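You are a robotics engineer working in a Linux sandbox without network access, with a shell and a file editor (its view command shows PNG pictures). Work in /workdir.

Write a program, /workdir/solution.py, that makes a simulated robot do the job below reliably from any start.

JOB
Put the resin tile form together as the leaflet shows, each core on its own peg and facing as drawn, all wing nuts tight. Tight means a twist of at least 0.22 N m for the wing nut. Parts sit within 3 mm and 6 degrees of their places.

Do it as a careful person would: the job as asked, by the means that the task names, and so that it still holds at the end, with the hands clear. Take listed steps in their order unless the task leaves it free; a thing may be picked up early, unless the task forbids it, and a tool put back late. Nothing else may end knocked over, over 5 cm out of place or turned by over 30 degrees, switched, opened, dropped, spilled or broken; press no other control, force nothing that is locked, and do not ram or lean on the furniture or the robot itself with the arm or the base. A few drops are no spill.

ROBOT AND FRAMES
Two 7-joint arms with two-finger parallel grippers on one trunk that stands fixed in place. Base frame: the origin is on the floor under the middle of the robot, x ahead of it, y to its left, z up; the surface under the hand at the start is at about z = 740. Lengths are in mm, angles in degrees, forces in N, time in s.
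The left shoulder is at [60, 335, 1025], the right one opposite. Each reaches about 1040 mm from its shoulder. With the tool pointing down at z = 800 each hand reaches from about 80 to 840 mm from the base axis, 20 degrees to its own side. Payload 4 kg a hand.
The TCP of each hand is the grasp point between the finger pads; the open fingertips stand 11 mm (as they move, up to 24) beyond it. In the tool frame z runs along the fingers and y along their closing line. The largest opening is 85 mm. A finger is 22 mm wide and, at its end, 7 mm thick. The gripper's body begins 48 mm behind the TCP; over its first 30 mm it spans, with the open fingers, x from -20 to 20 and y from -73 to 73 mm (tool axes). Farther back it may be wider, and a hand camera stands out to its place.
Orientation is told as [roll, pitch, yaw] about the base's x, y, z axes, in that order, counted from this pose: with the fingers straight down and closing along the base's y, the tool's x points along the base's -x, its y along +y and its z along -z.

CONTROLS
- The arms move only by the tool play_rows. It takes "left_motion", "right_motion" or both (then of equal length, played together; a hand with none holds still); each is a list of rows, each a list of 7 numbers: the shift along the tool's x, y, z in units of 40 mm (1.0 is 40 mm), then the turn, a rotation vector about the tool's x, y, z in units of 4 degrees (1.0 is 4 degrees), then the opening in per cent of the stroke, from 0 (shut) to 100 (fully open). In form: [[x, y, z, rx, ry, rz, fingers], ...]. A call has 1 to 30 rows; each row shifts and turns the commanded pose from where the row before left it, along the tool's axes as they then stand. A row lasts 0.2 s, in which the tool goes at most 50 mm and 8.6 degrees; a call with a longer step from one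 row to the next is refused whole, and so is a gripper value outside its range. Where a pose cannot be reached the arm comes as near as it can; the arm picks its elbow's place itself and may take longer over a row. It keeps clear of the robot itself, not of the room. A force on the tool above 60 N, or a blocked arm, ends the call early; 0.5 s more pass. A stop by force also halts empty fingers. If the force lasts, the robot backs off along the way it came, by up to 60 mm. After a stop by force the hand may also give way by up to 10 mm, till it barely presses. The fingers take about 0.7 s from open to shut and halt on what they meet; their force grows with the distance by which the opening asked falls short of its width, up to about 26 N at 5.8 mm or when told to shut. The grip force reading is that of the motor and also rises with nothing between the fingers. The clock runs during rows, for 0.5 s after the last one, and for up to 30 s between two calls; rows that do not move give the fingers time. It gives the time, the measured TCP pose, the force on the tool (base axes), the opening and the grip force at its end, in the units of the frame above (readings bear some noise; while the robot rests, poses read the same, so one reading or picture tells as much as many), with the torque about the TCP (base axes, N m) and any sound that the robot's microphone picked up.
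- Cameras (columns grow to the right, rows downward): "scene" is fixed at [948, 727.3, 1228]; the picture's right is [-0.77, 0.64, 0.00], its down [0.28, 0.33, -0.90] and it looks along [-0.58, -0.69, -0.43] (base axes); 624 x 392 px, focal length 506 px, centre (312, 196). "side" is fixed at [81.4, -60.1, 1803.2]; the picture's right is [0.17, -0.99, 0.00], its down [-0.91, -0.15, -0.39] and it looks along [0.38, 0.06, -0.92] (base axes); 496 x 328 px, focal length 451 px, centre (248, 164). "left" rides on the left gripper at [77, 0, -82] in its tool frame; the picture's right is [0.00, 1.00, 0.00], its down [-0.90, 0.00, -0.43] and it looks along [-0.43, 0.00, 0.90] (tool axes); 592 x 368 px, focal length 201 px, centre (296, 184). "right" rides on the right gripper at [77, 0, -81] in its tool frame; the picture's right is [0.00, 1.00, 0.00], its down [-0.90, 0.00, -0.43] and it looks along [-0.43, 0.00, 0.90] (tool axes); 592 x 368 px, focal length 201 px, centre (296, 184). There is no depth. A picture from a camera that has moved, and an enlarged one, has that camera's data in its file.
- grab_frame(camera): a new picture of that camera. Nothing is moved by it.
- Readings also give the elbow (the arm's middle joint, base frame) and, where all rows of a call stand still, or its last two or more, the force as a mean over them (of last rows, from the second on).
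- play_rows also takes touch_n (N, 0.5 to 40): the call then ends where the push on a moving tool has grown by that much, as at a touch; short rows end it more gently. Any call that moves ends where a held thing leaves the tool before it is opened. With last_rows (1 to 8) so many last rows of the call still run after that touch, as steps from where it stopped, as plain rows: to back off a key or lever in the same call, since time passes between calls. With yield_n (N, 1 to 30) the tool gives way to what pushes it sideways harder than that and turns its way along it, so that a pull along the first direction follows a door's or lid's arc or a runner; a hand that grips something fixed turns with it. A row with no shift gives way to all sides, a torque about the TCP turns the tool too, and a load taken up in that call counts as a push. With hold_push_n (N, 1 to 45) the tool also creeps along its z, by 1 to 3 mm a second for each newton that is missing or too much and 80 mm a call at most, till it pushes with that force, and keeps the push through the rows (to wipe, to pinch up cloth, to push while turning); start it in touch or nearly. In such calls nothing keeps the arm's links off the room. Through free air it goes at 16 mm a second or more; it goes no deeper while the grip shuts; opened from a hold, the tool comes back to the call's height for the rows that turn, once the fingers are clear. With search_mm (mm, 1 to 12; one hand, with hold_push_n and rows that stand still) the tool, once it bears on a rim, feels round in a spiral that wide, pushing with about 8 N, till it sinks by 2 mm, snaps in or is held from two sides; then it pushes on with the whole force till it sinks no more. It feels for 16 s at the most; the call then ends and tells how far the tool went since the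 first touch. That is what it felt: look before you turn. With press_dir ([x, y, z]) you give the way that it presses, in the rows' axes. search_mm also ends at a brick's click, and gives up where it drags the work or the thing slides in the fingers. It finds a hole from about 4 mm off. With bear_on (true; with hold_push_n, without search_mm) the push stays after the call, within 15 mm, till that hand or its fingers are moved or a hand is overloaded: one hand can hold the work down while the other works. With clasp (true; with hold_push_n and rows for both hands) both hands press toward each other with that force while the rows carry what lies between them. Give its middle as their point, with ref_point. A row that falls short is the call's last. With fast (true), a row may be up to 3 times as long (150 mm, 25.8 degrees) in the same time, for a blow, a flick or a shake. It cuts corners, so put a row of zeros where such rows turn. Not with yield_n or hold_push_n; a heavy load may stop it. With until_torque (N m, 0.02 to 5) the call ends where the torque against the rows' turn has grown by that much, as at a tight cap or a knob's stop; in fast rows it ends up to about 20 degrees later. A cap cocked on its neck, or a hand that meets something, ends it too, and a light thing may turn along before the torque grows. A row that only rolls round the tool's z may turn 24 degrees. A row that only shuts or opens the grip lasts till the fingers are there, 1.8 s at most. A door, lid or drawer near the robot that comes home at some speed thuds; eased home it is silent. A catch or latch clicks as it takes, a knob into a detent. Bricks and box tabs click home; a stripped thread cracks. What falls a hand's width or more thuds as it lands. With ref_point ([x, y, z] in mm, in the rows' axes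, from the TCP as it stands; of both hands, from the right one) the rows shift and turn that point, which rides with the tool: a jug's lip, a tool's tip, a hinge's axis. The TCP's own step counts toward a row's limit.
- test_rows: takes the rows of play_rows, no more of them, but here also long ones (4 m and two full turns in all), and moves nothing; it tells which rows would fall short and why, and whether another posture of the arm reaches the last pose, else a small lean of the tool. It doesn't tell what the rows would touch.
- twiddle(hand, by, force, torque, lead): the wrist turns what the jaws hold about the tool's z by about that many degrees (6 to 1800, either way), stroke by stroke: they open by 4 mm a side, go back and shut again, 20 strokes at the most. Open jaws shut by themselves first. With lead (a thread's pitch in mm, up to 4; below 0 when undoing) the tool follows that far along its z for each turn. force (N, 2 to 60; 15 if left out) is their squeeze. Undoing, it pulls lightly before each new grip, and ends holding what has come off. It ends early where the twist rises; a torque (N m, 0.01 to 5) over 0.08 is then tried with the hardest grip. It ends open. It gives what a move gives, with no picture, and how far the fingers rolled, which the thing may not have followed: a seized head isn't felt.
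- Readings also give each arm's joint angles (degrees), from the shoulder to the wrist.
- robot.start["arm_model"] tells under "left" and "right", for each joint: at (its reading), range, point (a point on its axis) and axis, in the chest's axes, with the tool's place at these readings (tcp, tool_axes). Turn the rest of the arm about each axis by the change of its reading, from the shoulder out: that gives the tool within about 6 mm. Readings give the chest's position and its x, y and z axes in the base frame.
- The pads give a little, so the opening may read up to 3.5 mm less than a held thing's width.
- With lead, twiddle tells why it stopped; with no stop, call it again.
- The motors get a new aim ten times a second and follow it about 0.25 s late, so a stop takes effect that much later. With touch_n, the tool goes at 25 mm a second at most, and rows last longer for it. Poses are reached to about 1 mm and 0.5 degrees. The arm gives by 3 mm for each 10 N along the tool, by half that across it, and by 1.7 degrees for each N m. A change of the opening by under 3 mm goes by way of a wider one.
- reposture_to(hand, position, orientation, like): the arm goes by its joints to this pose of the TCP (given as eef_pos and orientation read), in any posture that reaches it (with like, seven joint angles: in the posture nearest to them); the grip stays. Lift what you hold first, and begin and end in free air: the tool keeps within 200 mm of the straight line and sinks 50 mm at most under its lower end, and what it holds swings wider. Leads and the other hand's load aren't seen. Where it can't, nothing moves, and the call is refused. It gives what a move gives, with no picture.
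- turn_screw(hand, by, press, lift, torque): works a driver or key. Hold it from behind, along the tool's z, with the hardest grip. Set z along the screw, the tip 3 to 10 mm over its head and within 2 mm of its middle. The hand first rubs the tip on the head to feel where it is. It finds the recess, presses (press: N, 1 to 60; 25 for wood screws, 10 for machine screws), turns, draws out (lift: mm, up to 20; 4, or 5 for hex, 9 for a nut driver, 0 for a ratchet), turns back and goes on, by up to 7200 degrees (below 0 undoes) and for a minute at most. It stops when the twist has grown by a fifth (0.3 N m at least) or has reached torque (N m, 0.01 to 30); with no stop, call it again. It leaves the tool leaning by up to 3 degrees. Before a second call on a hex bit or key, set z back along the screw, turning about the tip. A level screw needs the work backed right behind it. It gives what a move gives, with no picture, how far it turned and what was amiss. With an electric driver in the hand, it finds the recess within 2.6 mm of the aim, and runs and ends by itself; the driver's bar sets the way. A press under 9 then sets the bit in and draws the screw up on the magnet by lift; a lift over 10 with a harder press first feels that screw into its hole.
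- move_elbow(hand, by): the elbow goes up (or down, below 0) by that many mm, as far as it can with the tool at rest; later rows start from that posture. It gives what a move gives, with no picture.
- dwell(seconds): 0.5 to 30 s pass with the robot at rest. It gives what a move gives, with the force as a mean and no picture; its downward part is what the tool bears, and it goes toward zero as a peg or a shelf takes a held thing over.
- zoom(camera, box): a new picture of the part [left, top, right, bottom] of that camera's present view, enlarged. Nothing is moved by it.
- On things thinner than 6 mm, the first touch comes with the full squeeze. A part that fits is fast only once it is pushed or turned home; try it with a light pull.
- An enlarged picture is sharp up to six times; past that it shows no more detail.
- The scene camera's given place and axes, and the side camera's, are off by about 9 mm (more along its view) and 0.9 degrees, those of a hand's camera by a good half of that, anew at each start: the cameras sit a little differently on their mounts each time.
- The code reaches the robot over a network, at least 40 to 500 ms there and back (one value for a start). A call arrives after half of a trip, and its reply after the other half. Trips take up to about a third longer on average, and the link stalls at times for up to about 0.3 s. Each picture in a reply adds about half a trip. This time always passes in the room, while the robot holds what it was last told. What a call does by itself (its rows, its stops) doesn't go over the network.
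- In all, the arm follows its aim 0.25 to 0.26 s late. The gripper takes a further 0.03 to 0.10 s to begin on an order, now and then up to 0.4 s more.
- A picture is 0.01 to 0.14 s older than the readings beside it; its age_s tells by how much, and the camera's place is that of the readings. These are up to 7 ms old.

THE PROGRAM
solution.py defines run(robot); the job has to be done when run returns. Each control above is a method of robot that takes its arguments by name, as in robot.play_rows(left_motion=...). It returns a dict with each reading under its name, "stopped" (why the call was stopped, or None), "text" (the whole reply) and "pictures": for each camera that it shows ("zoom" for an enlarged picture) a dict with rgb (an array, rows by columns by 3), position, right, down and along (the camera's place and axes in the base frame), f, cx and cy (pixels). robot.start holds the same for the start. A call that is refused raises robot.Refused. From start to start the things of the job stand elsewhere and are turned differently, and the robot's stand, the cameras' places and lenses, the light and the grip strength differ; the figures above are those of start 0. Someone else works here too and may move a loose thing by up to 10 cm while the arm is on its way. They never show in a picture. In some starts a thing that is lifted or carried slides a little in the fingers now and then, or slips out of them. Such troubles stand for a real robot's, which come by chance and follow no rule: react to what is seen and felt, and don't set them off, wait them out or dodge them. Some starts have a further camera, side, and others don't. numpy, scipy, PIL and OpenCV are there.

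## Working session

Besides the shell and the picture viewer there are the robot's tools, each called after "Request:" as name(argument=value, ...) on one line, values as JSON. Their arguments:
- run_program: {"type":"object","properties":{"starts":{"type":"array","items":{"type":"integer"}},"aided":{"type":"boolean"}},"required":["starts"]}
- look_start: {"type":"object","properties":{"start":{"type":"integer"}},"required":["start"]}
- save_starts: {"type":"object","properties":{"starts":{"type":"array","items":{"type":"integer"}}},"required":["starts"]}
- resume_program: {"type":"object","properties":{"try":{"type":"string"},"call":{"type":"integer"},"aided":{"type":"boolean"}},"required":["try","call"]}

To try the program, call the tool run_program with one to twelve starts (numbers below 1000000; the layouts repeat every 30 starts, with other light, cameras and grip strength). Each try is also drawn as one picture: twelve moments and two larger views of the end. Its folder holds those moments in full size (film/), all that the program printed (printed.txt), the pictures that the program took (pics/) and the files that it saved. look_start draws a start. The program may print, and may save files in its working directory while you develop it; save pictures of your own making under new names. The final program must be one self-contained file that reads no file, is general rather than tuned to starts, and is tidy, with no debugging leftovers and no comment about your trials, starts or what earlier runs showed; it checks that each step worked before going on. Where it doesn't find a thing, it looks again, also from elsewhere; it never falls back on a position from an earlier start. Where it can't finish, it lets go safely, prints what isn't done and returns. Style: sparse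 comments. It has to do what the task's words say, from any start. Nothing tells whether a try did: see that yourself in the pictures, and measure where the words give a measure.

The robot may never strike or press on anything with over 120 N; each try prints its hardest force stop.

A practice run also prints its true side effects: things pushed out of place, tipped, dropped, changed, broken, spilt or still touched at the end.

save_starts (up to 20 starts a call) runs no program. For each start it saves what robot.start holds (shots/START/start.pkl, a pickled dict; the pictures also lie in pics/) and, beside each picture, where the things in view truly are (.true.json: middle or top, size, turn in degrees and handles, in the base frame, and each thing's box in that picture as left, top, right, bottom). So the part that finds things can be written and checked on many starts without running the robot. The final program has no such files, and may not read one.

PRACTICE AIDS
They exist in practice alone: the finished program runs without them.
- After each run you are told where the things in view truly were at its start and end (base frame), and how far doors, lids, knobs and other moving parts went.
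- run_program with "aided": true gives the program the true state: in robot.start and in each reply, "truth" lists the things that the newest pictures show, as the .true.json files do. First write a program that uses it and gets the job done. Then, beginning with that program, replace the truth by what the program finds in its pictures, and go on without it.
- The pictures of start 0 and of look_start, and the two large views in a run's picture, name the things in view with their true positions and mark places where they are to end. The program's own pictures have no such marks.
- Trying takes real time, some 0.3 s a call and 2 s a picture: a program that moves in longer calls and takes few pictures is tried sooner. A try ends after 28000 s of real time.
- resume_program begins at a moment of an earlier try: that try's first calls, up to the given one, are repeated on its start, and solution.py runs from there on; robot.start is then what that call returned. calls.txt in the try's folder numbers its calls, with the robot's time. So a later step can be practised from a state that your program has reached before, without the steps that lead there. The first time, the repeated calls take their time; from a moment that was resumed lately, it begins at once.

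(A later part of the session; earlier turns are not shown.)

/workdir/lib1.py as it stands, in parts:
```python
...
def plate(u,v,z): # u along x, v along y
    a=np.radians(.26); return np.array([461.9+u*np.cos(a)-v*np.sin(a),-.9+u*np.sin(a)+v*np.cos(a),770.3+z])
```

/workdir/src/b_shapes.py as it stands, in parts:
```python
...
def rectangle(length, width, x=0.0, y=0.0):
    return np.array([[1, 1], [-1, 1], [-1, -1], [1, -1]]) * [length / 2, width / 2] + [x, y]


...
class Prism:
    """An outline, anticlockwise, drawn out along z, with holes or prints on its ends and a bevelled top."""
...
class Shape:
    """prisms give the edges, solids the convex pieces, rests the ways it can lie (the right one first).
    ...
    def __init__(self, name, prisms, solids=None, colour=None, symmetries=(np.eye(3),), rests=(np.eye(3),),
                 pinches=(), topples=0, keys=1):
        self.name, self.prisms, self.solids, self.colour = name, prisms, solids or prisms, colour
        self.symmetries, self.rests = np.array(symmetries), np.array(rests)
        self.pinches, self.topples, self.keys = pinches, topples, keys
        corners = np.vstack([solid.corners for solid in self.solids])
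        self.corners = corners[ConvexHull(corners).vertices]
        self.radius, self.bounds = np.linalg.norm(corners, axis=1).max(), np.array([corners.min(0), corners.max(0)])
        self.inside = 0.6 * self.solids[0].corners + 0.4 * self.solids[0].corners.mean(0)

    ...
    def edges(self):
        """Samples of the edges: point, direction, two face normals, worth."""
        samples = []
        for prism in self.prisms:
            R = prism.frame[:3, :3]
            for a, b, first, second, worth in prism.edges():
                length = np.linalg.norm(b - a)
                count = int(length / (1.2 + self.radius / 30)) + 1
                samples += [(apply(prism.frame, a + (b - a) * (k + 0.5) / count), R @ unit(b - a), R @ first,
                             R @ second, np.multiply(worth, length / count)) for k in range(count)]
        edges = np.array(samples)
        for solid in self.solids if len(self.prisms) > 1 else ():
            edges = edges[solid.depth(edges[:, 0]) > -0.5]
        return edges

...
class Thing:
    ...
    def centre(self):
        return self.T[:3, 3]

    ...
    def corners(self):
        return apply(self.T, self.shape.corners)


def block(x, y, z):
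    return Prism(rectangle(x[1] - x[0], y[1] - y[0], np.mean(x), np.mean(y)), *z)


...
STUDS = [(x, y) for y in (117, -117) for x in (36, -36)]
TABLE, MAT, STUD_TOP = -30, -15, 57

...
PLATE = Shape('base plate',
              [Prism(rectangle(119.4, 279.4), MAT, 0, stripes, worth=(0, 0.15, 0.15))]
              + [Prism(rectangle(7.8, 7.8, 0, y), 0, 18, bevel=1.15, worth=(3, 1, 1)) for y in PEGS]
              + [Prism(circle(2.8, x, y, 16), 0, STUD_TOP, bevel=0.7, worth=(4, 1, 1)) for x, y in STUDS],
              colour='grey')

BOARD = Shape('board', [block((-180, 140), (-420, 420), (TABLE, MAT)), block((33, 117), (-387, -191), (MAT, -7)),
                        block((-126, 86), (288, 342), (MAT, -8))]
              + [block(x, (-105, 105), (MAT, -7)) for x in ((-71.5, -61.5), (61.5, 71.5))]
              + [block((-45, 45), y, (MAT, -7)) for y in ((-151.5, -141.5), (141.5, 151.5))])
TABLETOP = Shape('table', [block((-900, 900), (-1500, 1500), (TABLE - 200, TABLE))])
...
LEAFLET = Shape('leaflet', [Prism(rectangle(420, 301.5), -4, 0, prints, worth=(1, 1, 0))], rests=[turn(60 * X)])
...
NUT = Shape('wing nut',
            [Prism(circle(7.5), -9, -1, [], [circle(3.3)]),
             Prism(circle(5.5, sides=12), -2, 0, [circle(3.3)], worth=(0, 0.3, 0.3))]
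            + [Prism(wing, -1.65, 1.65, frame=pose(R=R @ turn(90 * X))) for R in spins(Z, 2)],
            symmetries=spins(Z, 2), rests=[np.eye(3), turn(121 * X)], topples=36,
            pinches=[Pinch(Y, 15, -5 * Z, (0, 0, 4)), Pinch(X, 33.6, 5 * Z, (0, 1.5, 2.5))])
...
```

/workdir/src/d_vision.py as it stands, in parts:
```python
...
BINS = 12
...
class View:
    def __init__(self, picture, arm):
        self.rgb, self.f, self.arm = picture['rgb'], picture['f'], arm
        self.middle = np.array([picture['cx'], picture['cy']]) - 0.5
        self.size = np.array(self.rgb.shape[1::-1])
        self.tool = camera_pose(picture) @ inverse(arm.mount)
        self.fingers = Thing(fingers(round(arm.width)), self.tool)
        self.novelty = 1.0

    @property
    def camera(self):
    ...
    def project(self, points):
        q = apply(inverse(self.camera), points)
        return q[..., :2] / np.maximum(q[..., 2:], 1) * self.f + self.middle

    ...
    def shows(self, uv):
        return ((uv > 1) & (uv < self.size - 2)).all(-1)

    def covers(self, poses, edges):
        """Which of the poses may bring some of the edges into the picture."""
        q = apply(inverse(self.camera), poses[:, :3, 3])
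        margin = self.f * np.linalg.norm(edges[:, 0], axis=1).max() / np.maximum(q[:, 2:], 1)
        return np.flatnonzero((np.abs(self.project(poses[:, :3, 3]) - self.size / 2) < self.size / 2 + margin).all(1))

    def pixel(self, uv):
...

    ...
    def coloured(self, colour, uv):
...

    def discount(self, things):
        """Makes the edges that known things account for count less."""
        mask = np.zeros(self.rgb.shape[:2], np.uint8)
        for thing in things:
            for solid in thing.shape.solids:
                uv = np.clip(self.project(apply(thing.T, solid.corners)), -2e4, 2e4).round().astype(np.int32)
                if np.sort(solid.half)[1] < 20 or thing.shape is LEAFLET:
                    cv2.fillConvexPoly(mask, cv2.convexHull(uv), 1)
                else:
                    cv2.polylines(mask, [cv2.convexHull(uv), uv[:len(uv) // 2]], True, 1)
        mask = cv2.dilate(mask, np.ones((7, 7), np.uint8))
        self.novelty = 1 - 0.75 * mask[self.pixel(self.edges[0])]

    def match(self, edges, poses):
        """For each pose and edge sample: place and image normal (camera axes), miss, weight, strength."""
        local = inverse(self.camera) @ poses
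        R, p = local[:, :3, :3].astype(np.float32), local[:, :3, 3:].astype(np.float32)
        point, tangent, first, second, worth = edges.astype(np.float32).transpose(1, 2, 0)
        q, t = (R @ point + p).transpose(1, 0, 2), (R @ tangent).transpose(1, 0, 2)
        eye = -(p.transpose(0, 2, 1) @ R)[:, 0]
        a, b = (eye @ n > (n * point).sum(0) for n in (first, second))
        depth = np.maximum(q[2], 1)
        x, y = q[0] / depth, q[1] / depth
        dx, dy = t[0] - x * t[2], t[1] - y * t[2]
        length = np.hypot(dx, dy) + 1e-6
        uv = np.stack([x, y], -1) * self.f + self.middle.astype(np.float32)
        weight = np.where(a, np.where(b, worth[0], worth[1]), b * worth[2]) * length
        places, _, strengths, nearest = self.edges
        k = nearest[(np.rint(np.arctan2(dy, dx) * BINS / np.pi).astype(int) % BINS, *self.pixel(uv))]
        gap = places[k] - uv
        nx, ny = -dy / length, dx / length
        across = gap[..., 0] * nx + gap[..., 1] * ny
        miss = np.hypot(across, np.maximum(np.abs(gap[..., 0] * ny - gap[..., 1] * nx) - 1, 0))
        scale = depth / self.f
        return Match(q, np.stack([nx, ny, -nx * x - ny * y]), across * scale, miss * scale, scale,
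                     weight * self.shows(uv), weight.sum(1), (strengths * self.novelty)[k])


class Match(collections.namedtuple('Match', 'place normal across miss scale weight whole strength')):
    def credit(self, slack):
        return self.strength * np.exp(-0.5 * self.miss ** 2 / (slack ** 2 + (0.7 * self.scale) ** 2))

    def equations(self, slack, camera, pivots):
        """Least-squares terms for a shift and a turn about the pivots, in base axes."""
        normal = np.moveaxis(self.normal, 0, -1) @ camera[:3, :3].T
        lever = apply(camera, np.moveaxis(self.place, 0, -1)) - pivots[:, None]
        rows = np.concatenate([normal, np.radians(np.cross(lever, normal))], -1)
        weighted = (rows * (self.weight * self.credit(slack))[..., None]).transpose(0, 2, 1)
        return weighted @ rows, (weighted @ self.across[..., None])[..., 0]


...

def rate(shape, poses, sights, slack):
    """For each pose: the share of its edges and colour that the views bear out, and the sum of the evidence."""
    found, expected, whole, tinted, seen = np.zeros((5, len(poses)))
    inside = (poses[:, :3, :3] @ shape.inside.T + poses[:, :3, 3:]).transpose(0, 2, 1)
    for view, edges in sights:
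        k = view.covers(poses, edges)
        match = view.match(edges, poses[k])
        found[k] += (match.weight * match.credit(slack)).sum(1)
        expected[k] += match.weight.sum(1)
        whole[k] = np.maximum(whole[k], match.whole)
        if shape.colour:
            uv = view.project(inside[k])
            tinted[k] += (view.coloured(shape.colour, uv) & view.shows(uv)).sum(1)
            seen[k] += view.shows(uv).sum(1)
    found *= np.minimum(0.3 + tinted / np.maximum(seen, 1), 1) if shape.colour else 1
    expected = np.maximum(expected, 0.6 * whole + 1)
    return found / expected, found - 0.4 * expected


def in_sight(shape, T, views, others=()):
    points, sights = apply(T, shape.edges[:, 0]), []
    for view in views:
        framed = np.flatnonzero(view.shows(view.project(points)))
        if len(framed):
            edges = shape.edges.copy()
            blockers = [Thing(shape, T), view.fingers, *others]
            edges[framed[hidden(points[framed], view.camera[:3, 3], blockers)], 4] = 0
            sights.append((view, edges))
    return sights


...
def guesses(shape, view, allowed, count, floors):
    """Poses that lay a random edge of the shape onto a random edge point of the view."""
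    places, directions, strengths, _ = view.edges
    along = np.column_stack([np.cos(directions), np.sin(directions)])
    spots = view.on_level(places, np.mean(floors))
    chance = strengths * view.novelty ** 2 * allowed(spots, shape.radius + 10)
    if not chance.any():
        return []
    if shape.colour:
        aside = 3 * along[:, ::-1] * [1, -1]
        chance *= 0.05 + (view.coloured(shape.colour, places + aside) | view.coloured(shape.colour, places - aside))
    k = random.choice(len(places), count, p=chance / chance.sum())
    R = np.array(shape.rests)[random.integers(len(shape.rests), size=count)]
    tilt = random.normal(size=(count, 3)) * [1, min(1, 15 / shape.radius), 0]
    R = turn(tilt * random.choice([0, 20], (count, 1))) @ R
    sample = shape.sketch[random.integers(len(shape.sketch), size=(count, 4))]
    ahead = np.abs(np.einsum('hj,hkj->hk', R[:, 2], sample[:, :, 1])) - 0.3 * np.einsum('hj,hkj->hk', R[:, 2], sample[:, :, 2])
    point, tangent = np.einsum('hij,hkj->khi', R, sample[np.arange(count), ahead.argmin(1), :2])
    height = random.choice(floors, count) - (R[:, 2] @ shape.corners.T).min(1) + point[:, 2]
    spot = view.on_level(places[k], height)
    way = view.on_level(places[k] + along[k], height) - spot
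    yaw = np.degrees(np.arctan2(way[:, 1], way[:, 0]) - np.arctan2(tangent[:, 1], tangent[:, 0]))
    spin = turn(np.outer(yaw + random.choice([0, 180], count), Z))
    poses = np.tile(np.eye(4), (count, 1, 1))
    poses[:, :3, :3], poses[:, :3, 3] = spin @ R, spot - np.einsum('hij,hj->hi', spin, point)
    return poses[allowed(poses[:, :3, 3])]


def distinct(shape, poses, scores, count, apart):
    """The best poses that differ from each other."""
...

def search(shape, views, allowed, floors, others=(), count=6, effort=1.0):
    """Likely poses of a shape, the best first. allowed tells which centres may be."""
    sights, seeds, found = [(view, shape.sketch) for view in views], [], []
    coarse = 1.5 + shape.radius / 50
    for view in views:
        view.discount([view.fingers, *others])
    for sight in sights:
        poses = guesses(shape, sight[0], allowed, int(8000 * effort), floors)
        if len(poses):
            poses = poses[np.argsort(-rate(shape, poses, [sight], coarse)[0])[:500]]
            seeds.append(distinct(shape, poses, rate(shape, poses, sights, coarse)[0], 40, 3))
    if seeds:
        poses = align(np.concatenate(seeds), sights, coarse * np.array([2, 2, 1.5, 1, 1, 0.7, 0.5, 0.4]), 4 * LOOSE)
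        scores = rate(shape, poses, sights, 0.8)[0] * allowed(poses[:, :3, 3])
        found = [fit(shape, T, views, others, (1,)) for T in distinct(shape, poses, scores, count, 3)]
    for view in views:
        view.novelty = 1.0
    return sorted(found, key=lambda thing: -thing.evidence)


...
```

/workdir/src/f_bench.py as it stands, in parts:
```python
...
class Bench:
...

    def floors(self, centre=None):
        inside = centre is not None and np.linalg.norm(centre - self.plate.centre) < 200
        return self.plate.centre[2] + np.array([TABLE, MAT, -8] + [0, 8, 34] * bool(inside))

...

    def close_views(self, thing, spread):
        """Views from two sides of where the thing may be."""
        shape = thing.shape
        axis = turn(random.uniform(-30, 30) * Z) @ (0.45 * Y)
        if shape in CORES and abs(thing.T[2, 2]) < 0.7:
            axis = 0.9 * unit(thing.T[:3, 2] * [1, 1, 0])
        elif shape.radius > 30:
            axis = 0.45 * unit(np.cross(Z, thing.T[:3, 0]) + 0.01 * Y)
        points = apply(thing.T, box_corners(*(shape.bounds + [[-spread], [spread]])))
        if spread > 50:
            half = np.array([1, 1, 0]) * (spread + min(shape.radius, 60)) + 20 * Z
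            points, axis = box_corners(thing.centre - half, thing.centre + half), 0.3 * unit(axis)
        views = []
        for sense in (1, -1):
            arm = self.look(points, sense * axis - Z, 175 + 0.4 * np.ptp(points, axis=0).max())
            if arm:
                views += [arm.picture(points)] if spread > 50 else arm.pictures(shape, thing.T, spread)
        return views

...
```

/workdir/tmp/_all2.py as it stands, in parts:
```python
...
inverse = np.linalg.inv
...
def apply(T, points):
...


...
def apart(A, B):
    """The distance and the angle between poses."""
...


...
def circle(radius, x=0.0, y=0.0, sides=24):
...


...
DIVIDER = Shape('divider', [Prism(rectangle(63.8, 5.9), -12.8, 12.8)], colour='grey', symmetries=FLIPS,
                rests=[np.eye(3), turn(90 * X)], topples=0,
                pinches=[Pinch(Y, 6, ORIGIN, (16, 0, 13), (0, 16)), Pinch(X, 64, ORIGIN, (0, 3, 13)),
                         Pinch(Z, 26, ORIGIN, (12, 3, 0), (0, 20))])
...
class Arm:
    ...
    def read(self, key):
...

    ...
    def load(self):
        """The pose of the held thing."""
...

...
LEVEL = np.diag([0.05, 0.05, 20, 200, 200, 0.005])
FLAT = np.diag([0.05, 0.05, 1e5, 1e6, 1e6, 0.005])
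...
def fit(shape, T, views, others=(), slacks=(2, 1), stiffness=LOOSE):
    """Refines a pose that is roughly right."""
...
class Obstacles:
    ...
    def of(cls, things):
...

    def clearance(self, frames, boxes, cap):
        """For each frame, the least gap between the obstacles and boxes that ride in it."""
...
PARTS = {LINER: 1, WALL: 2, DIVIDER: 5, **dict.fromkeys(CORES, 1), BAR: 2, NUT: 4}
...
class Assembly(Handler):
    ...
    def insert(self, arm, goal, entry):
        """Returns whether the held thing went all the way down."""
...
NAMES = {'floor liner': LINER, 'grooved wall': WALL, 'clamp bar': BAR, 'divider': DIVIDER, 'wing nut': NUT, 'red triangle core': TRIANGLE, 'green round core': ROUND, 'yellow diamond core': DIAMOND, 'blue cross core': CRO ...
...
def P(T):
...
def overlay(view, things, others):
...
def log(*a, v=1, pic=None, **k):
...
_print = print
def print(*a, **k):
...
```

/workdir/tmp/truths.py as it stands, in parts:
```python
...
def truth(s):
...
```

```bash
cd /workdir && grep -h "END real" runs/013_start*/log.txt; nproc; cat > tmp/w2.py <<'E'
import sys; sys.path.insert(0,'tmp')
from truths import truth
import numpy as np
rng={}
for s in range(30):
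    ts=truth(s); d=np.array([t['centre'] for t in ts if t['name']=='divider'])
    c=np.median(d,0)-[75,-290,0]; c[2]=770
    for t in ts: rng.setdefault(t['name'],[]).append(np.array(t['centre'])-c)
    odd=[f"{t['name'].split()[-2 if 'core' in t['name'] else -1]}({t['centre'][0]-c[0]:.0f},{t['centre'][1]-c[1]:.0f},{t['centre'][2]-770:.0f} y{t['yaw']:.0f} T{t['tilt']})" for t in ts if t['tilt']>3]
    print(s,c[:2].astype(int),' '.join(odd))
for k,v in rng.items(): print(k,np.min(v,0).astype(int),np.max(v,0).astype(int))
E
python tmp/w2.py
```

```text
2066 END real 3925.67 calls 1132
1965 END real 4087.79 calls 1066
800 END real 1748.84 calls 496
1706 END real 3026.78 calls 940
678 END real 1603.03 calls 444
2276 END real 4615.69 calls 1292
2
0 [462   1] bar(-108,424,-12 y61 T25) nut(63,-440,-24 y-152 T121)
1 [612  51] 
2 [512  51] bar(-26,422,-11 y-159 T17) nut(-197,-279,-24 y105 T121)
3 [562   1] 
4 [512   1] bar(-34,454,-16 y-14 T10) round(169,-461,-17 y-179 T90)
5 [662 -49] bar(19,428,-14 y111 T26) nut(151,-362,-18 y27 T38)
6 [512 -49] bar(152,295,-13 y-138 T17)
7 [512   1] bar(164,317,-17 y-20 T21)
8 [562  51] nut(157,-409,-24 y-112 T121)
9 [562 101] bar(89,425,-11 y171 T16)
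10 [512  51] cross(182,-301,-16 y179 T90) bar(-1,438,-14 y-146 T13) bar(166,309,-15 y-70 T11) nut(165,-142,-24 y80 T121)
11 [612 -49] cross(178,-104,-15 y110 T90) bar(27,445,-15 y179 T11) wall(165,144,-22 y-92 T90) diamond(114,-452,-19 y178 T90)
12 [562   1] wall(174,185,-14 y99 T59)
13 [512 -49] bar(-73,423,-11 y-23 T16) nut(-195,-104,-19 y-9 T23)
14 [612  51] bar(171,349,-25 y-3 T180) diamond(10,-463,-19 y149 T90)
15 [612 -99] bar(161,332,-18 y14 T48) triangle(-57,-459,-18 y-46 T90)
16 [562 -49] bar(-86,437,-16 y70 T20) bar(166,430,-25 y25 T180)
17 [512   1] cross(176,-151,-15 y100 T90) bar(-188,252,-14 y-16 T31)
18 [562 -49] bar(6,422,-11 y-29 T18)
19 [512 101] bar(-142,451,-17 y59 T22) bar(100,432,-14 y-119 T19) triangle(178,-411,-18 y-179 T90)
20 [562 -49] bar(-96,446,-15 y-2 T11)
21 [512  51] cross(112,-472,-16 y-97 T90)
22 [562 -49] bar(-54,459,-17 y-43 T10) bar(89,438,-17 y-109 T20) nut(-208,-9,-24 y-95 T122)
23 [512 101] 
24 [612 -99] bar(158,357,-14 y-126 T14)
25 [512 -49] bar(25,428,-12 y4 T15)
26 [562 -49] 
27 [512 -49] bar(148,267,-13 y-22 T26) triangle(186,-115,-22 y79 T90)
28 [562 -49] cross(-139,-466,-15 y-169 T90) bar(59,430,-19 y89 T46) triangle(169,-279,-22 y96 T90)
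29 [612 101] bar(152,316,-15 y-160 T24)
blue cross core [-186 -486  -16] [182  59   5]
clamp bar [-188   63  -25] [171 480 -10]
divider [  75 -374   -2] [  75 -206   -2]
floor liner [-20 314  -4] [-20 314  -4]
green round core [-201 -479  -17] [169  95   5]
grooved wall [-174  -58  -22] [174 476   2]
red triangle core [-201 -468  -22] [186 -38   5]
wing nut [-208 -490  -24] [166  68  -6]
yellow diamond core [-203 -491  -19] [ 170 -107    5]
```

```bash
cd /workdir && python -c "
import cv2,numpy as np
ims=[cv2.imread(f'runs/013_start17/d{n}.jpg') for n in (106,112)]
ims=[cv2.resize(i[:, :1184],None,fx=0.7,fy=0.7) for i in ims]
cv2.imwrite('tmp/v.jpg', np.vstack(ims))"; for s in 0 1 3 4 14 17; do echo -n "$s: "; grep "^[0-9]* located" runs/013_start$s/log.txt | sed -E 's/^[0-9]+ located (.)[a-z ]*\[.*\][-0-9.]+ (0\.[0-9]+) moved.*/\1\2/' | sed 's/0\.//' | tr '\n' ' '; echo; done
```

```text
0: l89 l93 l94 w94 w94 d97 d96 d96 d86 d96 d92 d87 d90 d61 d85 d95 d96 r95 g93 g91 g95 y94 b87 c88 c79 c92 w85 w83 w82 w49 w61 w76 w71 w84 w83 w83 w77 w80 w85 w81 
1: l88 w94 w84 d87 d91 d85 d80 d92 d94 d94 d80 d85 r82 g94 g94 y87 b90 c81 c82 w73 w45 w77 w73 w69 w48 w42 w52 w73 w72 w66 w76 w73 w73 w73 w73 w72 w67 
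3: l95 w94 w82 w94 w81 w91 d92 d94 
4: l91 w85 w76 w82 d87 d95 d88 d89 d94 d90 d95 d94 d44 d43 d96 d91 r94 g82 g92 g96 y93 b91 b79 b93 b90 c84 c86 c76 c92 w81 w53 w52 w52 w44 w77 w81 w64 w79 w74 w54 w59 w86 w99 w65 w76 
14: l94 w87 w72 w75 d93 d84 d87 d94 d93 d83 d88 
17: l94 l60 l99 w86 w87 w91 d82 d79 d90 d82 d88 d86 d89 r67 r70 r77 r86 g76 g82 y90 y86 b63 b64 b68 b55 b88 c96 c76 c52 c71 c57 c81 c65 c72 c83 c75 c65 c64 c59 c60 c60 c71 c68 c70 c71 c62 c56 
```

View /workdir/tmp/v.jpg

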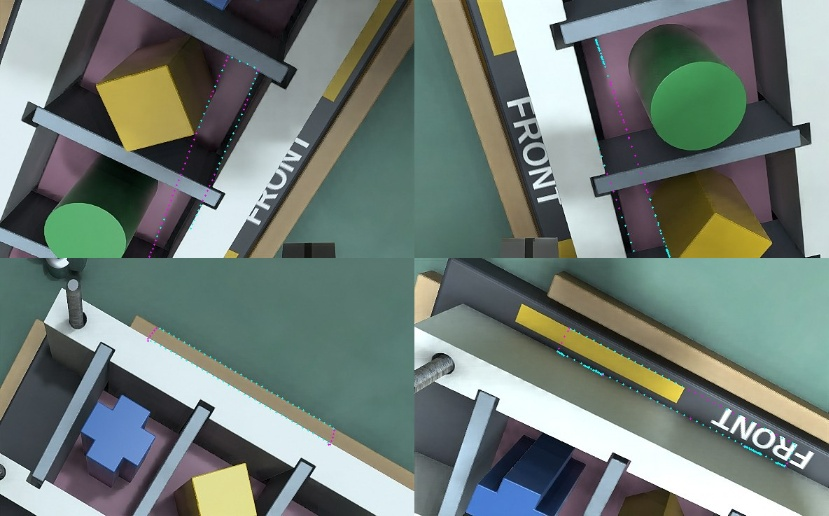

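```bash
cd /workdir && ls runs/013_start17/ | grep -v "^d[0-9]" ; python -c "
import cv2,numpy as np,glob
fs=sorted(glob.glob('runs/013_start17/film/*')); print(fs[-4:])
ims=[cv2.imread(f) for f in fs[-1:]]+[cv2.resize(cv2.imread('runs/013_start17/d110.jpg')[:,:592],(640,400))]
cv2.imwrite('tmp/v.jpg', np.hstack(ims))"; python - <<'E'
import pickle
d=pickle.load(open('/workdir/runs/013_start17/d110.pkl','rb'))
print([(t['name'],t['centre'],t['tilt']) for t in d['truth'] if 'bar' in t['name']])
import glob
for f in sorted(glob.glob('/workdir/runs/013_start17/d1[01]*.pkl')):
    d=pickle.load(open(f,'rb')); print(f[-8:],[(t['centre'],t['tilt']) for t in d['truth'] if 'bar' in t['name']])
E
```

```text
calls.txt
film
film.png
log.txt
pics
printed.txt
scan003.pkl
solution.py
['runs/013_start17/film/08_1019s.png', 'runs/013_start17/film/09_1193s.png', 'runs/013_start17/film/10_1472s.png', 'runs/013_start17/film/11_1706s.png']
[('clamp bar', [514.0, 116.0, 809.0], 0), ('clamp bar', [378.0, 109.0, 760.0], 180)]
d100.pkl [([324.0, 253.0, 756.0], 30), ([411.0, 477.0, 745.0], 0)]
d101.pkl [([513.0, 115.0, 858.0], 2), ([411.0, 477.0, 745.0], 0)]
d102.pkl [([514.0, 116.0, 809.0], 0), ([411.0, 477.0, 745.0], 0)]
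d103.pkl [([514.0, 116.0, 809.0], 0), ([411.0, 477.0, 745.0], 0)]
d104.pkl [([514.0, 116.0, 809.0], 0), ([411.0, 477.0, 745.0], 0)]
d105.pkl [([514.0, 116.0, 809.0], 0), ([411.0, 476.0, 760.0], 0)]
d106.pkl [([514.0, 116.0, 809.0], 0), ([378.0, 109.0, 760.0], 180)]
d107.pkl [([514.0, 116.0, 809.0], 0), ([378.0, 109.0, 760.0], 180)]
d108.pkl [([514.0, 116.0, 809.0], 0), ([378.0, 109.0, 760.0], 180)]
d109.pkl [([514.0, 116.0, 809.0], 0), ([378.0, 109.0, 760.0], 180)]
d110.pkl [([514.0, 116.0, 809.0], 0), ([378.0, 109.0, 760.0], 180)]
d111.pkl [([514.0, 116.0, 809.0], 0), ([378.0, 109.0, 760.0], 180)]
d112.pkl [([514.0, 116.0, 809.0], 0), ([378.0, 109.0, 760.0], 180)]
d113.pkl [([514.0, 115.0, 809.0], 0), ([378.0, 109.0, 760.0], 180)]
d114.pkl [([514.0, 115.0, 809.0], 0), ([378.0, 109.0, 760.0], 180)]
d115.pkl [([514.0, 115.0, 809.0], 0), ([378.0, 109.0, 760.0], 180)]
d116.pkl [([514.0, 115.0, 809.0], 0), ([378.0, 109.0, 760.0], 180)]
d117.pkl [([514.0, 115.0, 809.0], 0), ([378.0, 109.0, 760.0], 180)]
d118.pkl [([514.0, 115.0, 809.0], 0), ([378.0, 109.0, 760.0], 180)]
d119.pkl [([514.0, 115.0, 809.0], 0), ([378.0, 109.0, 760.0], 180)]
```

View /workdir/tmp/v.jpg

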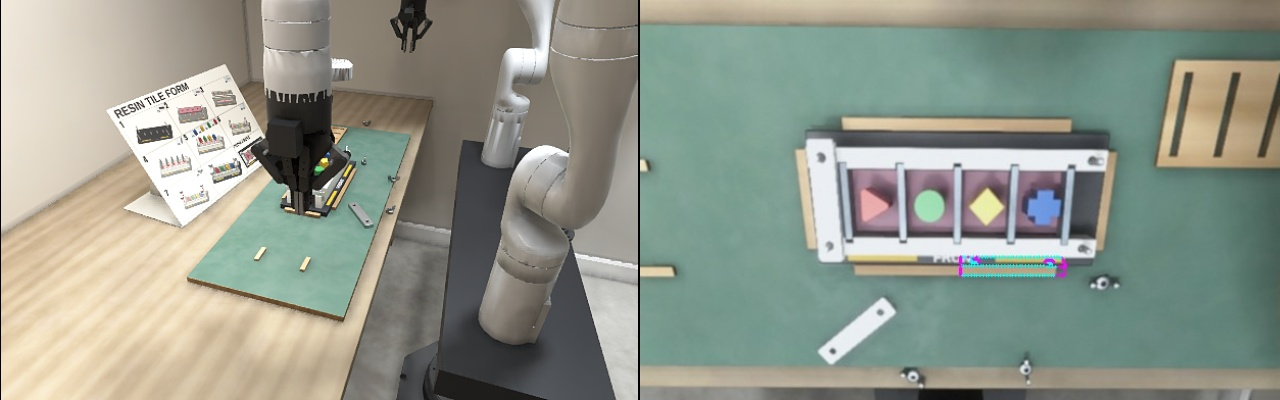

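```bash
cd /workdir && cat tmp/dm.py | head -40; cat tmp/t11.py | head -40; ls runs/012_start2 | head; ls runs/013*/scan*
```

```text
import sys,pickle,cv2,numpy as np,glob
def load(s): return pickle.load(open(sorted(glob.glob(f'/workdir/runs/01[1-9]_start{s}/data.pkl'))[-1],'rb'))
def mont(ims,cols,out,sc=1,labs=None):
    ims=[cv2.resize(np.ascontiguousarray(i),(int(592*sc),int(368*sc)),interpolation=cv2.INTER_AREA if sc<1 else cv2.INTER_CUBIC) for i in ims]
    for k,i in enumerate(ims):
        if labs: cv2.putText(i,str(labs[k]),(3,14),0,0.45,(0,0,0),3);cv2.putText(i,str(labs[k]),(3,14),0,0.45,(255,255,0),1)
    while len(ims)%cols: ims.append(np.zeros_like(ims[0]))
    cv2.imwrite(out,np.vstack([np.hstack(ims[i:i+cols]) for i in range(0,len(ims),cols)])[...,::-1])
if __name__=='__main__':
    ims=[];labs=[]
    for a in sys.argv[3:]:
        s,ii=a.split(':'); d=load(s)
        for i in ii.split(','):
            for k,(tag,v) in enumerate(d['views']):
                if str(k)==i or (tag if isinstance(tag,str) else tag[0].split()[-1])==i: ims.append(v['rgb']);labs.append(f'{s}:{k}')
    mont(ims,int(sys.argv[1]),'/workdir/tmp/a.png',float(sys.argv[2]),labs)
exec(open('/workdir/tmp/dev.py').read())
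ims=[]
for s in ALL:
    d,arms,V,T,B=calibrated(s); t0=time.time()
    W=[v for v in V if v.tag=='leaflet']
    if not W: continue
    f=[find_leaflet(W[0],T)]
    x=f[0]; print(s,round(x.score,2),apply(inverse(T),x.centre).round(1),tilt(x.T),np.degrees(np.arctan2(x.T[1,0],x.T[0,0])).round(1),x.corners[:,2].min().round(1),round(time.time()-t0,1))
    ims.append(draw(W[0],[x]))
    try: read_plan(W[0],x.T)
    except Trouble as e: print(e)
mont(ims[:6],3,'/workdir/tmp/a.png',.8)
calls.txt
data.pkl
film.png
printed.txt
solution.py
runs/013_start0/scan003.pkl
runs/013_start1/scan003.pkl
runs/013_start1/scan087.pkl
runs/013_start1/scan088.pkl
runs/013_start14/scan003.pkl
runs/013_start17/scan003.pkl
runs/013_start3/scan003.pkl
runs/013_start4/scan003.pkl
runs/013_start4/scan061.pkl
```

```bash
cd /workdir && cat tmp/fake.py; cat build.py
```

```text
import sys,os,pickle,types,time
os.chdir('/tmp'); sys.path.insert(0,'/workdir/tmp')
from dm import load
import glob
src=''.join(open(f).read() for f in sorted(glob.glob('/workdir/src/[a-z]_*.py')))
open('/workdir/tmp/_all2.py','w').write(src)
exec(compile(src,'/workdir/tmp/_all2.py','exec'))
BYN={s.name:s for s in PARTS}
class Fake:
    class Refused(Exception): pass
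    def __init__(s,start):
        s.start=start; s.r={k:v for k,v in start.items() if k.startswith(('left_','right_'))}; s.t=0; s.expect=0
    def bind(s,arms): s.arms={a.name:a for a in arms}; s.T={a.name:a.tool for a in arms}
    def play_rows(s,**k):
        n='left' if 'left_motion' in k else 'right'; rows=np.array(k[n+'_motion']); a=s.arms[n]; assert 1<=len(rows)<=30
        for r in rows:
            sh,tu=np.linalg.norm(r[:3])*40,np.linalg.norm(r[3:6])*4; m=3 if k.get('fast') else 1
            assert sh<=50*m and (tu<=8.6*m or (tu<=24 and abs(r[3])+abs(r[4])<1e-3)) and 0<=r[6]<=100,(r,k.keys())
            s.T[n]=s.T[n]@pose(40*r[:3],turn(4*r[3:6]))
        T=s.T[n]; s.t+=len(rows)*.2+.8; CLOCK['t']=s.t
        s.r[n+'_eef_pos']=T[:3,3]; s.r[n+'_orientation']=Rotation.from_matrix(T[:3,:3]@DOWN).as_euler('xyz',degrees=True)
        s.r[n+'_grip_width']=max(rows[-1][6]*.85,s.expect); s.r[n+'_joint angles']=[0]*6+[a.side*a.posture(T)[3]]
        return dict(s.r,stopped=None,text='')
    def test_rows(s,**k):
        n='left' if 'left_motion' in k else 'right'; T=s.T[n]; a=s.arms[n]
        for r in np.array(k[n+'_motion']):
            T=T@pose(40*r[:3],turn(4*r[3:6])); w,spare,bend,tw=a.posture(T)
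            if spare<0 or bend>118 or abs(tw)>172: return dict(text=f'short {spare:.0f} {bend:.0f} {tw:.0f}')
        return dict(text='every row is in reach')
def picture(self,points):
    self.robot.t+=1; return types.SimpleNamespace(tool=self.tool,fingers=None,arm=self)
Arm.picture=picture
def fit(shape,T,*a,**k): return Thing(shape,T,0.9,100)
def rate(shape,poses,*a): return np.full((2,len(poses)),.9)
def in_sight(*a): return []
def search(*a,**k): return []
def align(p,*a): return p
_log=log
def log(*a,pic=None,**k): _log(*a,**k)
def keep(*a): pass
th=Handler.take_hold
def take_hold(self,arm,thing,plan): arm.robot.expect=plan.width; th(self,arm,thing,plan)
Handler.take_hold=take_hold
Assembly.tighten=lambda *a:True
Bench.plausible=lambda *a:True
def drag(self,thing,d=Handler.drag):
    plan,shift=self.planner(thing).slide(); d(self,thing); thing.T=shifted(thing.T,shift)
Handler.drag=drag
res=pickle.load(open('/workdir/tmp/res.pkl','rb')); cal=pickle.load(open('/workdir/tmp/cal.pkl','rb'))
LF={0:(285.6,-25,-84.4),1:(296.6,-38,-89),2:(304,-15,-86.7),4:(307,7,-79.3),8:(259,-66,-87.4),10:(294.6,31,-85.7),11:(292.7,-36,-91.7),12:(287.8,8,-99.5),14:(285,62,-94.6),15:(305,42,-83.8),17:(303,52,-96.8),19:(313,-18,-81.6),29:(294,33,-89.9)}
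for s in map(int,sys.argv[1:]):
    LOGF=open(f'/workdir/tmp/fake{s}.txt','w'); t0=time.time()
    d=load(s); r=Fake(d['start']); A=Assembly(r); r.bind(A.arms)
    B=pose([[t for t in d['truth'] if t['name']=='floor liner'][0]['centre'][0]+20,np.round(cal[s][0][1,3]/50)*50,770])
    A.plate=Thing(PLATE,B); A.board=Thing(BOARD,B); A.table.T=B; A.safe_height=845
    A.things+=[A.plate,A.board,Thing(LEAFLET,B@pose([*LF[s][:2],106],turn(LF[s][2]*Z)@LEAFLET.rests[0]))]
    for (k,c),(n,T) in res.items():
        if k==s and n!='divider':
            t=Thing(BYN[n],T); A.things.append(t); t.T=A.settled(Thing(t.shape,T,.9),[],[]).T
    A.things+=[Thing(DIVIDER,B@pose([75,-205-42*k,-2])) for k in range(5)]
    A.things+=[Thing(NUT,B@pose([-110,-250-60*k,-6])) for k in range(2)]
    A.calibrate=lambda:0
    print('start',s,'scan',len(A.scan(0)))
    try:
        for step in A.steps({c:pose([0,y,28],turn(270*Z*(c is TRIANGLE))) for c,y in zip(CORES,PEGS)}): A.install(*step)
    except Trouble as e: print('FAILED',e)
    A.clear(); A.report(); print('sim',round(r.t),'real',round(time.time()-t0))
"""build.py final | debug [extra.py]"""
import sys, re, glob
src = ''.join(open(f).read().rstrip('\n') + '\n\n' for f in sorted(glob.glob('/workdir/src/[a-h]_*.py'))).rstrip('\n') + '\n'
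if sys.argv[1] == 'final':
    src = ''.join(l for l in src.splitlines(True) if not l.rstrip().endswith('#dbg'))
else:
    src += open('/workdir/src/z_debug.py').read() + ''.join(open(f).read() for f in sys.argv[2:])
compile(src, 'solution.py', 'exec')
open('/workdir/solution.py', 'w').write(src)
print(len(src.splitlines()), 'lines')
```

```bash
cd /workdir && cp -r src src_013 && python - <<'E'
import re
p='src/d_vision.py'; s=open(p).read()
s=s.replace("""        self.novelty = 1.0

    @property""","""        self.known = np.zeros(len(self.edges[0]))

    @property""")
a=s.index("    def discount(self, things):"); b=s.index("    def match(self")
s=s[:a]+'''    def discount(self, things):
        """Marks the edge points that known things account for."""
        masks = np.zeros((BINS, *self.rgb.shape[:2]), np.uint8)
        for thing in (self.fingers, *things):
            shape = thing.shape
            if thing is self.fingers or shape is LEAFLET:
                for solid, mask in itertools.product(shape.solids, masks):
                    cv2.fillConvexPoly(mask, cv2.convexHull(self.project(apply(thing.T, solid.corners)).astype(np.int32)), 1)
            elif len(self.covers(thing.T[None], shape.edges)):
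                match = self.match(shape.edges, thing.T[None])
                point, tangent = shape.edges[match.weight[0] > 0, :2].transpose(1, 0, 2)
                ends = self.project(apply(thing.T, point[:, None] + tangent[:, None] * [[-0.5], [0.5]] * shape.spacing))
                bins = np.arctan2(*(ends[:, 1] - ends[:, 0]).T[::-1]) * BINS / np.pi
                width = 2 + int(2.5 * self.f / max(np.median(match.place[2]), 100))
                for k, mask in enumerate(masks):
                    cv2.polylines(mask, ends[np.abs((bins - k + BINS / 2) % BINS - BINS / 2) < 1.2].astype(np.int32), False, 1, width)
        places, directions = self.edges[:2]
        self.known = masks[(np.rint(directions * BINS / np.pi).astype(int) % BINS, *self.pixel(places))].astype(float)

'''+s[b:]
s=s.replace("""                     weight * self.shows(uv), weight.sum(1), (strengths * self.novelty)[k])""","""                     weight * self.shows(uv), weight, strengths[k], self.known[k])""")
s=s.replace("'place normal across miss scale weight whole strength'","'place normal across miss scale weight whole strength known'")
s=s.replace("(self.weight * self.credit(slack))[..., None]","(self.weight * self.credit(slack) * (1 - 0.75 * self.known))[..., None]")
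a=s.index("def rate("); b=s.index("def in_sight")
s=s[:a]+'''def rate(shape, poses, sights, slack):
    """For each pose: the share of its edges and colour that the views bear out, and the sum of the evidence.

    Edges that known things account for tell nothing, and lengthwise edges alone are not enough.
    """
    (found, expected, whole), (tinted, seen) = np.zeros((3, len(poses), 2)), np.zeros((2, len(poses)))
    inside = (poses[:, :3, :3] @ shape.inside.T + poses[:, :3, 3:]).transpose(0, 2, 1)
    for view, edges in sights:
        k = view.covers(poses, edges)
        match, groups = view.match(edges, poses[k]), np.abs(edges[:, 1, :1]) < [2, 0.95]
        credit = match.weight * match.credit(slack)
        found[k] += credit * (1 - match.known) @ groups
        expected[k] += (match.weight - credit * match.known) @ groups
        whole[k] = np.maximum(whole[k], match.whole @ groups)
        if shape.colour:
            uv = view.project(inside[k])
            tinted[k] += (view.coloured(shape.colour, uv) & view.shows(uv)).sum(1)
            seen[k] += view.shows(uv).sum(1)
    expected = np.maximum(expected, 0.6 * whole + 1)
    score = (found / expected + [0, 0.15]).min(1)
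    score *= np.minimum(0.3 + tinted / np.maximum(seen, 1), 1) if shape.colour else 1
    return score, (score - 0.3) * expected[:, 0]


'''+s[b:]
s=s.replace("chance = strengths * view.novelty ** 2 * allowed","chance = strengths * (1 - 0.95 * view.known) * allowed")
s=s.replace("view.discount([view.fingers, *others])","view.discount(others)")
s=s.replace("""    for view in views:
        view.novelty = 1.0
""","")
s=s.replace("def search(shape, views, allowed, floors, others=(), count=6, effort=1.0):","def search(shape, views, allowed, floors, others=(), count=6, effort=1.0, spacing=3):")
s=s.replace("for T in distinct(shape, poses, scores, count, 3)]","for T in distinct(shape, poses, scores, count, spacing)]")
open(p,'w').write(s)
p='src/b_shapes.py'; s=open(p).read()
s=s.replace("count = int(length / (1.2 + self.radius / 30)) + 1","count = int(length / self.spacing) + 1")
s=s.replace("        self.inside = 0.6 *","        self.spacing = 1.2 + self.radius / 30\n        self.inside = 0.6 *")
s=s.replace("""BOARD = Shape('board', [block((-180, 140), (-420, 420), (TABLE, MAT)), block((33, 117), (-387, -191), (MAT, -7)),
                        block((-126, 86), (288, 342), (MAT, -8))]
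""","""rack = Prism(rectangle(84, 196, 75, -289), MAT, -7, [rectangle(66, 7, 75, y) for y in range(-373, -200, 42)])
BOARD = Shape('board', [block((-180, 140), (-420, 420), (TABLE, MAT)), rack, block((-126, 86), (288, 342), (MAT, -8))]
""")
open(p,'w').write(s)
E
cat > tmp/vh.py <<'E'
"""offline vision harness on saved debug pickles"""
import sys,os,pickle,types,time,glob
os.chdir('/tmp')
src=''.join(open(f).read() for f in sorted(glob.glob('/workdir/src/[a-z]_*.py')))
open('/workdir/tmp/_all3.py','w').write(src)
exec(compile(src,'/workdir/tmp/_all3.py','exec'))
ALLS={s.name:s for s in [*PARTS,PLATE,BOARD,LEAFLET,TABLETOP]}
def unpack(d):
    out=[]
    for v in d['views']:
        arm=types.SimpleNamespace(mount=v['mount'],mount_error=v['error'],width=2*(v['w']-14.3),name=v['arm'])
        C=v['tool']@v['mount']
        out.append(View(dict(rgb=cv2.imdecode(v['jpg'],1),f=v['f'],cx=v['middle'][0]+.5,cy=v['middle'][1]+.5,position=C[:3,3],right=C[:3,0],down=C[:3,1],along=C[:3,2]),arm))
    return out
def bench(d,cls=None):
    b=(cls or Assembly).__new__(cls or Assembly); b.things=[Thing(ALLS[n],T) for n,T in d['others']]; b.placed=[]; b.ghosts=[]
    g=lambda s:next(t for t in b.things if t.shape is s)
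    b.plate,b.board,b.table=g(PLATE),g(BOARD),g(TABLETOP); return b
def off(t,truth):
    ts=[x for x in truth if NAMES.get(x['name']) is t.shape]
    return min([np.linalg.norm(x['centre']-t.centre) for x in ts],default=999)
def show(views,things,others=(),out='/workdir/tmp/v.jpg',sc=.7,cols=2):
    ims=[cv2.resize(overlay(v,things,others),None,fx=sc,fy=sc) for v in views]
    while len(ims)%cols: ims.append(ims[0]*0)
    cv2.imwrite(out,np.vstack([np.hstack(ims[i:i+cols]) for i in range(0,len(ims),cols)])[...,::-1])
E
cat > tmp/v1.py <<'E'
exec(open('/workdir/tmp/vh.py').read())
# rescore logged 'located' poses
for s in (0,1,4,14,17):
    out=[]
    for f in sorted(glob.glob(f'/workdir/runs/013_start{s}/d*.pkl')):
        d=pickle.load(open(f,'rb'))
        if d['what']!='located': continue
        V=unpack(d); b=bench(d); t=Thing(ALLS[d['things'][0][0]],d['things'][0][1])
        for v in V: v.discount(b.things)
        sc=rate(t.shape,t.T[None],in_sight(t.shape,t.T,V,b.things),0.5)[0][0]
        e=off(t,d['truth'])
        out.append(f"{t.shape.name[:3]}{sc*100:.0f}"+(f"!{f[-7:-4]}" if e>4.5 and t.shape is not NUT else ''))
    print(s,' '.join(out))
E
time python tmp/v1.py
```

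```text
0 lin86 lin93 lin94 wal94 wal94 div94 div69 div95 div83 div96 div91 div78 div82 div2!047 div85 div95 div96 red95 gre93 gre91 gre95 yel93 blu87 cla86 cla79 cla91 win85 win83 win82 win39 win61 win76 win71 win84 win83 win83 win77 win80 win85 win82
1 lin85 wal93 wal84 div85 div65 div85 div25 div85 div90 div91 div49 div84 red81 gre94 gre94 yel87 blu90 cla81 cla82 win73 win45 win77 win73 win69 win27 win21 win45 win73 win72 win66 win76 win73 win73 win73 win73 win72 win68
4 lin88 wal85 wal76 wal82 div86 div94 div86 div80 div92 div88 div94 div93 div44!053 div12!056 div92 div89 red94 gre79 gre92 gre96 yel93 blu91 blu79 blu93 blu90 cla82 cla86 cla76 cla92 win81 win35 win41 win40 win38 win77 win81 win64 win79 win74 win44 win59 win85 win85 win44 win76
14 lin92 wal87 wal72 wal72 div45 div81 div84 div93 div86 div69 div88
17 lin93 lin44!006 lin99 wal86 wal87 wal91 div42!028 div73 div68 div82 div61 div61 div56 red67 red70 red77 red86 gre76 gre82 yel90 yel86 blu60 blu61 blu65 blu55 blu88 cla95 cla76 cla24!106 cla39!110 cla11!111 cla14!112 cla23!113 cla31!114 cla16!115 cla16!116 cla9!117 cla19!118 cla12!119 cla20!120 cla9!121 cla41!122 cla36!123 cla34!124 cla37!125 cla8!126 cla8!127
real	1m27.813s
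user	1m26.487s
sys	0m1.685s
```

```bash
cd /workdir && cat > tmp/v2.py <<'E'
exec(open('/workdir/tmp/vh.py').read())
ims=[]
for s,lim in ((1,.3),(14,.5),(17,.45)):
    for f in sorted(glob.glob(f'/workdir/runs/013_start{s}/d0[1-5]*.pkl')):
        d=pickle.load(open(f,'rb'))
        if d['what']!='located' or d['things'][0][0]!='divider': continue
        V=unpack(d); b=bench(d); t=Thing(ALLS[d['things'][0][0]],d['things'][0][1])
        for v in V: v.discount(b.things)
        sc=rate(t.shape,t.T[None],in_sight(t.shape,t.T,V,b.things),0.5)[0][0]
        if sc<lim:
            _print(s,f[-8:],sc,P(t.T),[P(o.T) for o in b.things if o.shape is DIVIDER])
            v=V[0]; im=overlay(v,[t],b.things)
            for p in v.edges[0][v.known>0]: cv2.circle(im,tuple(int(x) for x in p),0,(255,0,0))
            ims.append(cv2.resize(im,None,fx=.8,fy=.8)); break
cv2.imwrite('/workdir/tmp/v.jpg',np.hstack(ims)[...,::-1])
E
python tmp/v2.py
```

```text
1 d030.pkl 0.25090580406104873 [686.4 -322.0 768.2]^[-0.0 0.0]0.1 ['[610.2 100.3 791.1]^[0.0 0.0]178.7', '[611.9 150.8 791.1]^[0.0 0.0]-1.2', '[686.9 -238.7 768.5]^[-3.9 -0.3]-0.0', '[686.6 -280.9 768.2]^[-4.9 0.3]-0.1']
14 d029.pkl 0.45385403954099124 [688.9 -239.1 767.4]^[0.0 0.0]0.2 ['[688.1 -154.3 768.1]^[3.3 2.7]-0.4', '[367.2 -599.3 756.3]^[-17.0 1.2]-179.7', '[367.6 -587.9 781.1]^[1.4 1.9]179.7', '[367.4 -590.7 771.1]^[2.0 1.9]179.7']
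17 d028.pkl 0.4210957565769752 [587.1 -203.9 776.1]^[-5.9 -0.3]-0.1 ['[586.1 -291.0 767.8]^[-4.9 0.1]-0.2', '[585.7 -333.0 767.9]^[-5.0 0.0]-0.1', '[585.8 -248.6 766.6]^[-1.5 -1.5]0.4', '[585.7 -375.0 772.7]^[2.5 0.5]0.0']
```

View /workdir/tmp/v.jpg

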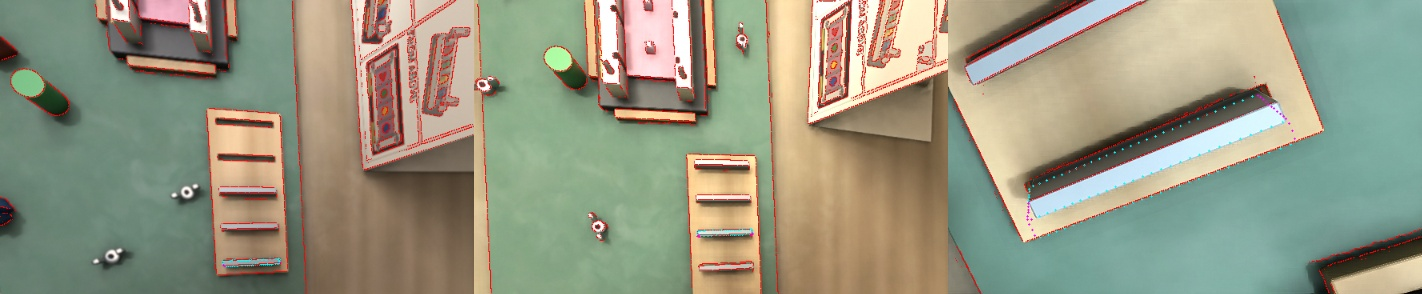

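```bash
cd /workdir && python - <<'E'
p='src/b_shapes.py'; s=open(p).read()
s=s.replace("""rack = Prism(rectangle(84, 196, 75, -289), MAT, -7, [rectangle(66, 7, 75, y) for y in range(-373, -200, 42)])
BOARD = Shape('board', [block((-180, 140), (-420, 420), (TABLE, MAT)), rack, block((-126, 86), (288, 342), (MAT, -8))]
""","""BOARD = Shape('board', [block((-180, 140), (-420, 420), (TABLE, MAT)), block((33, 117), (-387, -191), (MAT, -7)),
                        block((-126, 86), (288, 342), (MAT, -8))]
""")
open(p,'w').write(s)
p='src/f_bench.py'; s=open(p).read()
a=s.index("    def floors(self"); b=s.index("    def close_views")
s=s[:a]+'''    def on_table(self, points, margin=0):
        x, y, z = np.moveaxis(apply(inverse(self.board.T), points), -1, 0)
        return (x > TABLE_FRONT - margin) & (x < 280 + margin) & (np.abs(y) < 640) & (z > TABLE - 2) & (z < 80)

    def floors(self, centre=None):
        """The heights at which things may lie, the parts in the form included if it is near."""
        near = centre is not None and np.linalg.norm(centre - self.plate.centre) < 220
        tops = {round(thing.corners[:, 2].max() - self.plate.centre[2]) for thing in self.placed if thing.shape is not NUT}
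        return self.plate.centre[2] + np.array([TABLE, MAT, -8] + [0, *tops] * bool(near))

    def plausible(self, found, others):
        """Whether a pose lies on something, and in nothing."""
        inner = apply(found.T, np.vstack([found.shape.inside, found.shape.inside.mean(0)]))
        depth = min(solid.depth(apply(inverse(other.T), inner)).min() for other in others for solid in other.shape.solids)
        twin = any(np.linalg.norm(found.centre - other.centre) < 10 for other in others if other.shape is found.shape)
        return (depth > -5 and not twin and self.on_table(found.centre)
                and Obstacles.of(others).clearance(found.T[None], found.shape.bounds[None], 9)[0] < 6)

    def missing(self, shape):
        return PARTS[shape] - sum(thing.shape is shape for thing in self.things)

    def discover(self, shape, views, least):
        """Adds the missing parts of a shape that the views show."""
        missing = None
        while self.missing(shape) not in (0, missing):
            missing = self.missing(shape)
            for found in search(shape, views, self.on_table, self.floors(), self.things, 2 * missing + 4, 0.5, 10):
                haunted = any(ghost.shape is shape and apart(ghost.T, found.T)[0] < 15 for ghost in self.ghosts)
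                log('candidate', shape.name, P(found.T), found.score, found.evidence, self.plausible(found, self.things), v=2)  #dbg
                if self.missing(shape) and found.score > least + 0.2 * haunted and self.plausible(found, self.things):
                    self.things.append(found)
                    log('found', shape.name, P(found.T), found.score, found.evidence)  #dbg

'''+s[b:]
open(p,'w').write(s)
p='src/b_shapes.py'; s=open(p).read()
s=s.replace("TABLE, MAT, STUD_TOP = -30, -15, 57","TABLE, MAT, STUD_TOP, TABLE_FRONT = -30, -15, 57, -218")
open(p,'w').write(s)
E
cat > tmp/v3.py <<'E'
exec(open('/workdir/tmp/vh.py').read())
for f in sys.argv[1:]:
    d=pickle.load(open('/workdir/runs/'+f,'rb')); V=unpack(d); b=bench(d); t0=time.time()
    if len(b.things)<=4:
        b.board.T=b.table.T=fit(BOARD,b.board.T,V,[b.plate],(4,2,1),FLAT).T
        lf=[t for t in b.things if t.shape is LEAFLET][0]; lf.T=fit(LEAFLET,lf.T,V,(),(4,2,1),LEVEL).T
    n=len(b.things)
    for shape in PARTS: b.discover(shape,V,0.3)
    _print(f,round(time.time()-t0),' '.join(f"{t.shape.name[:3]}{t.score*100:.0f}/{t.evidence:.0f}"+(f"!{off(t,d['truth']):.0f}" if off(t,d['truth'])>4.5 else '') for t in b.things[n:]))
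E
(python tmp/v3.py 013_start{0,1,3}/scan003.pkl & python tmp/v3.py 013_start{4,14,17}/scan003.pkl; wait)
```

```text
013_start0/scan003.pkl 180 lin73/1211 wal76/1715 wal77/1583 div86/271 div90/259 div85/236 div86/201 div79/190 red89/444 gre90/107 yel94/189 blu82/305 cla73/715 cla80/499 win61/247!271 win58/218 win56/198 win62/172!91
013_start1/scan003.pkl 159 lin56/879 wal73/1651 wal66/1140 div76/141 div76/108 div65/107 div67/106 div44/64!19 red78/236 gre77/368 yel78/193 blu68/306 cla66/481 cla58/474 win40/109 win39/94!107 win39/87 win37/21!192
013_start3/scan003.pkl 168 lin74/1256 wal85/1717 wal81/1673 div85/259 div81/231 div75/191 div80/164 div79/151 red80/114 gre89/417 yel86/441 blu80/335 cla74/886 cla75/798 win60/256!114 win56/158!206 win58/143 win60/103
013_start4/scan003.pkl 182 lin76/1203 wal84/1761 wal86/1742 div85/261 div79/219 div78/215 div73/145 div65/110 red77/141 gre68/175 yel75/200 blu81/394 cla75/872 cla75/352 win54/222!102 win53/209 win47/137!195 win37/27!5
013_start14/scan003.pkl 161 lin69/1135 wal85/1919 wal63/1287 div73/192 div59/173!7 div71/170 div66/154 div79/150 red77/370!5 gre77/350 yel72/448 blu68/280 cla87/671 cla83/580 win54/238!189 win58/144 win54/120!120 win53/84
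013_start17/scan003.pkl 165 lin52/681 wal74/1651 wal69/1279 div67/212 div73/176 div65/163 div69/156!5 div56/151 red71/118 gre84/289 yel63/124 blu67/268 cla66/696 cla71/447 win52/155 win46/106 win49/101!125 win39/82!435
```

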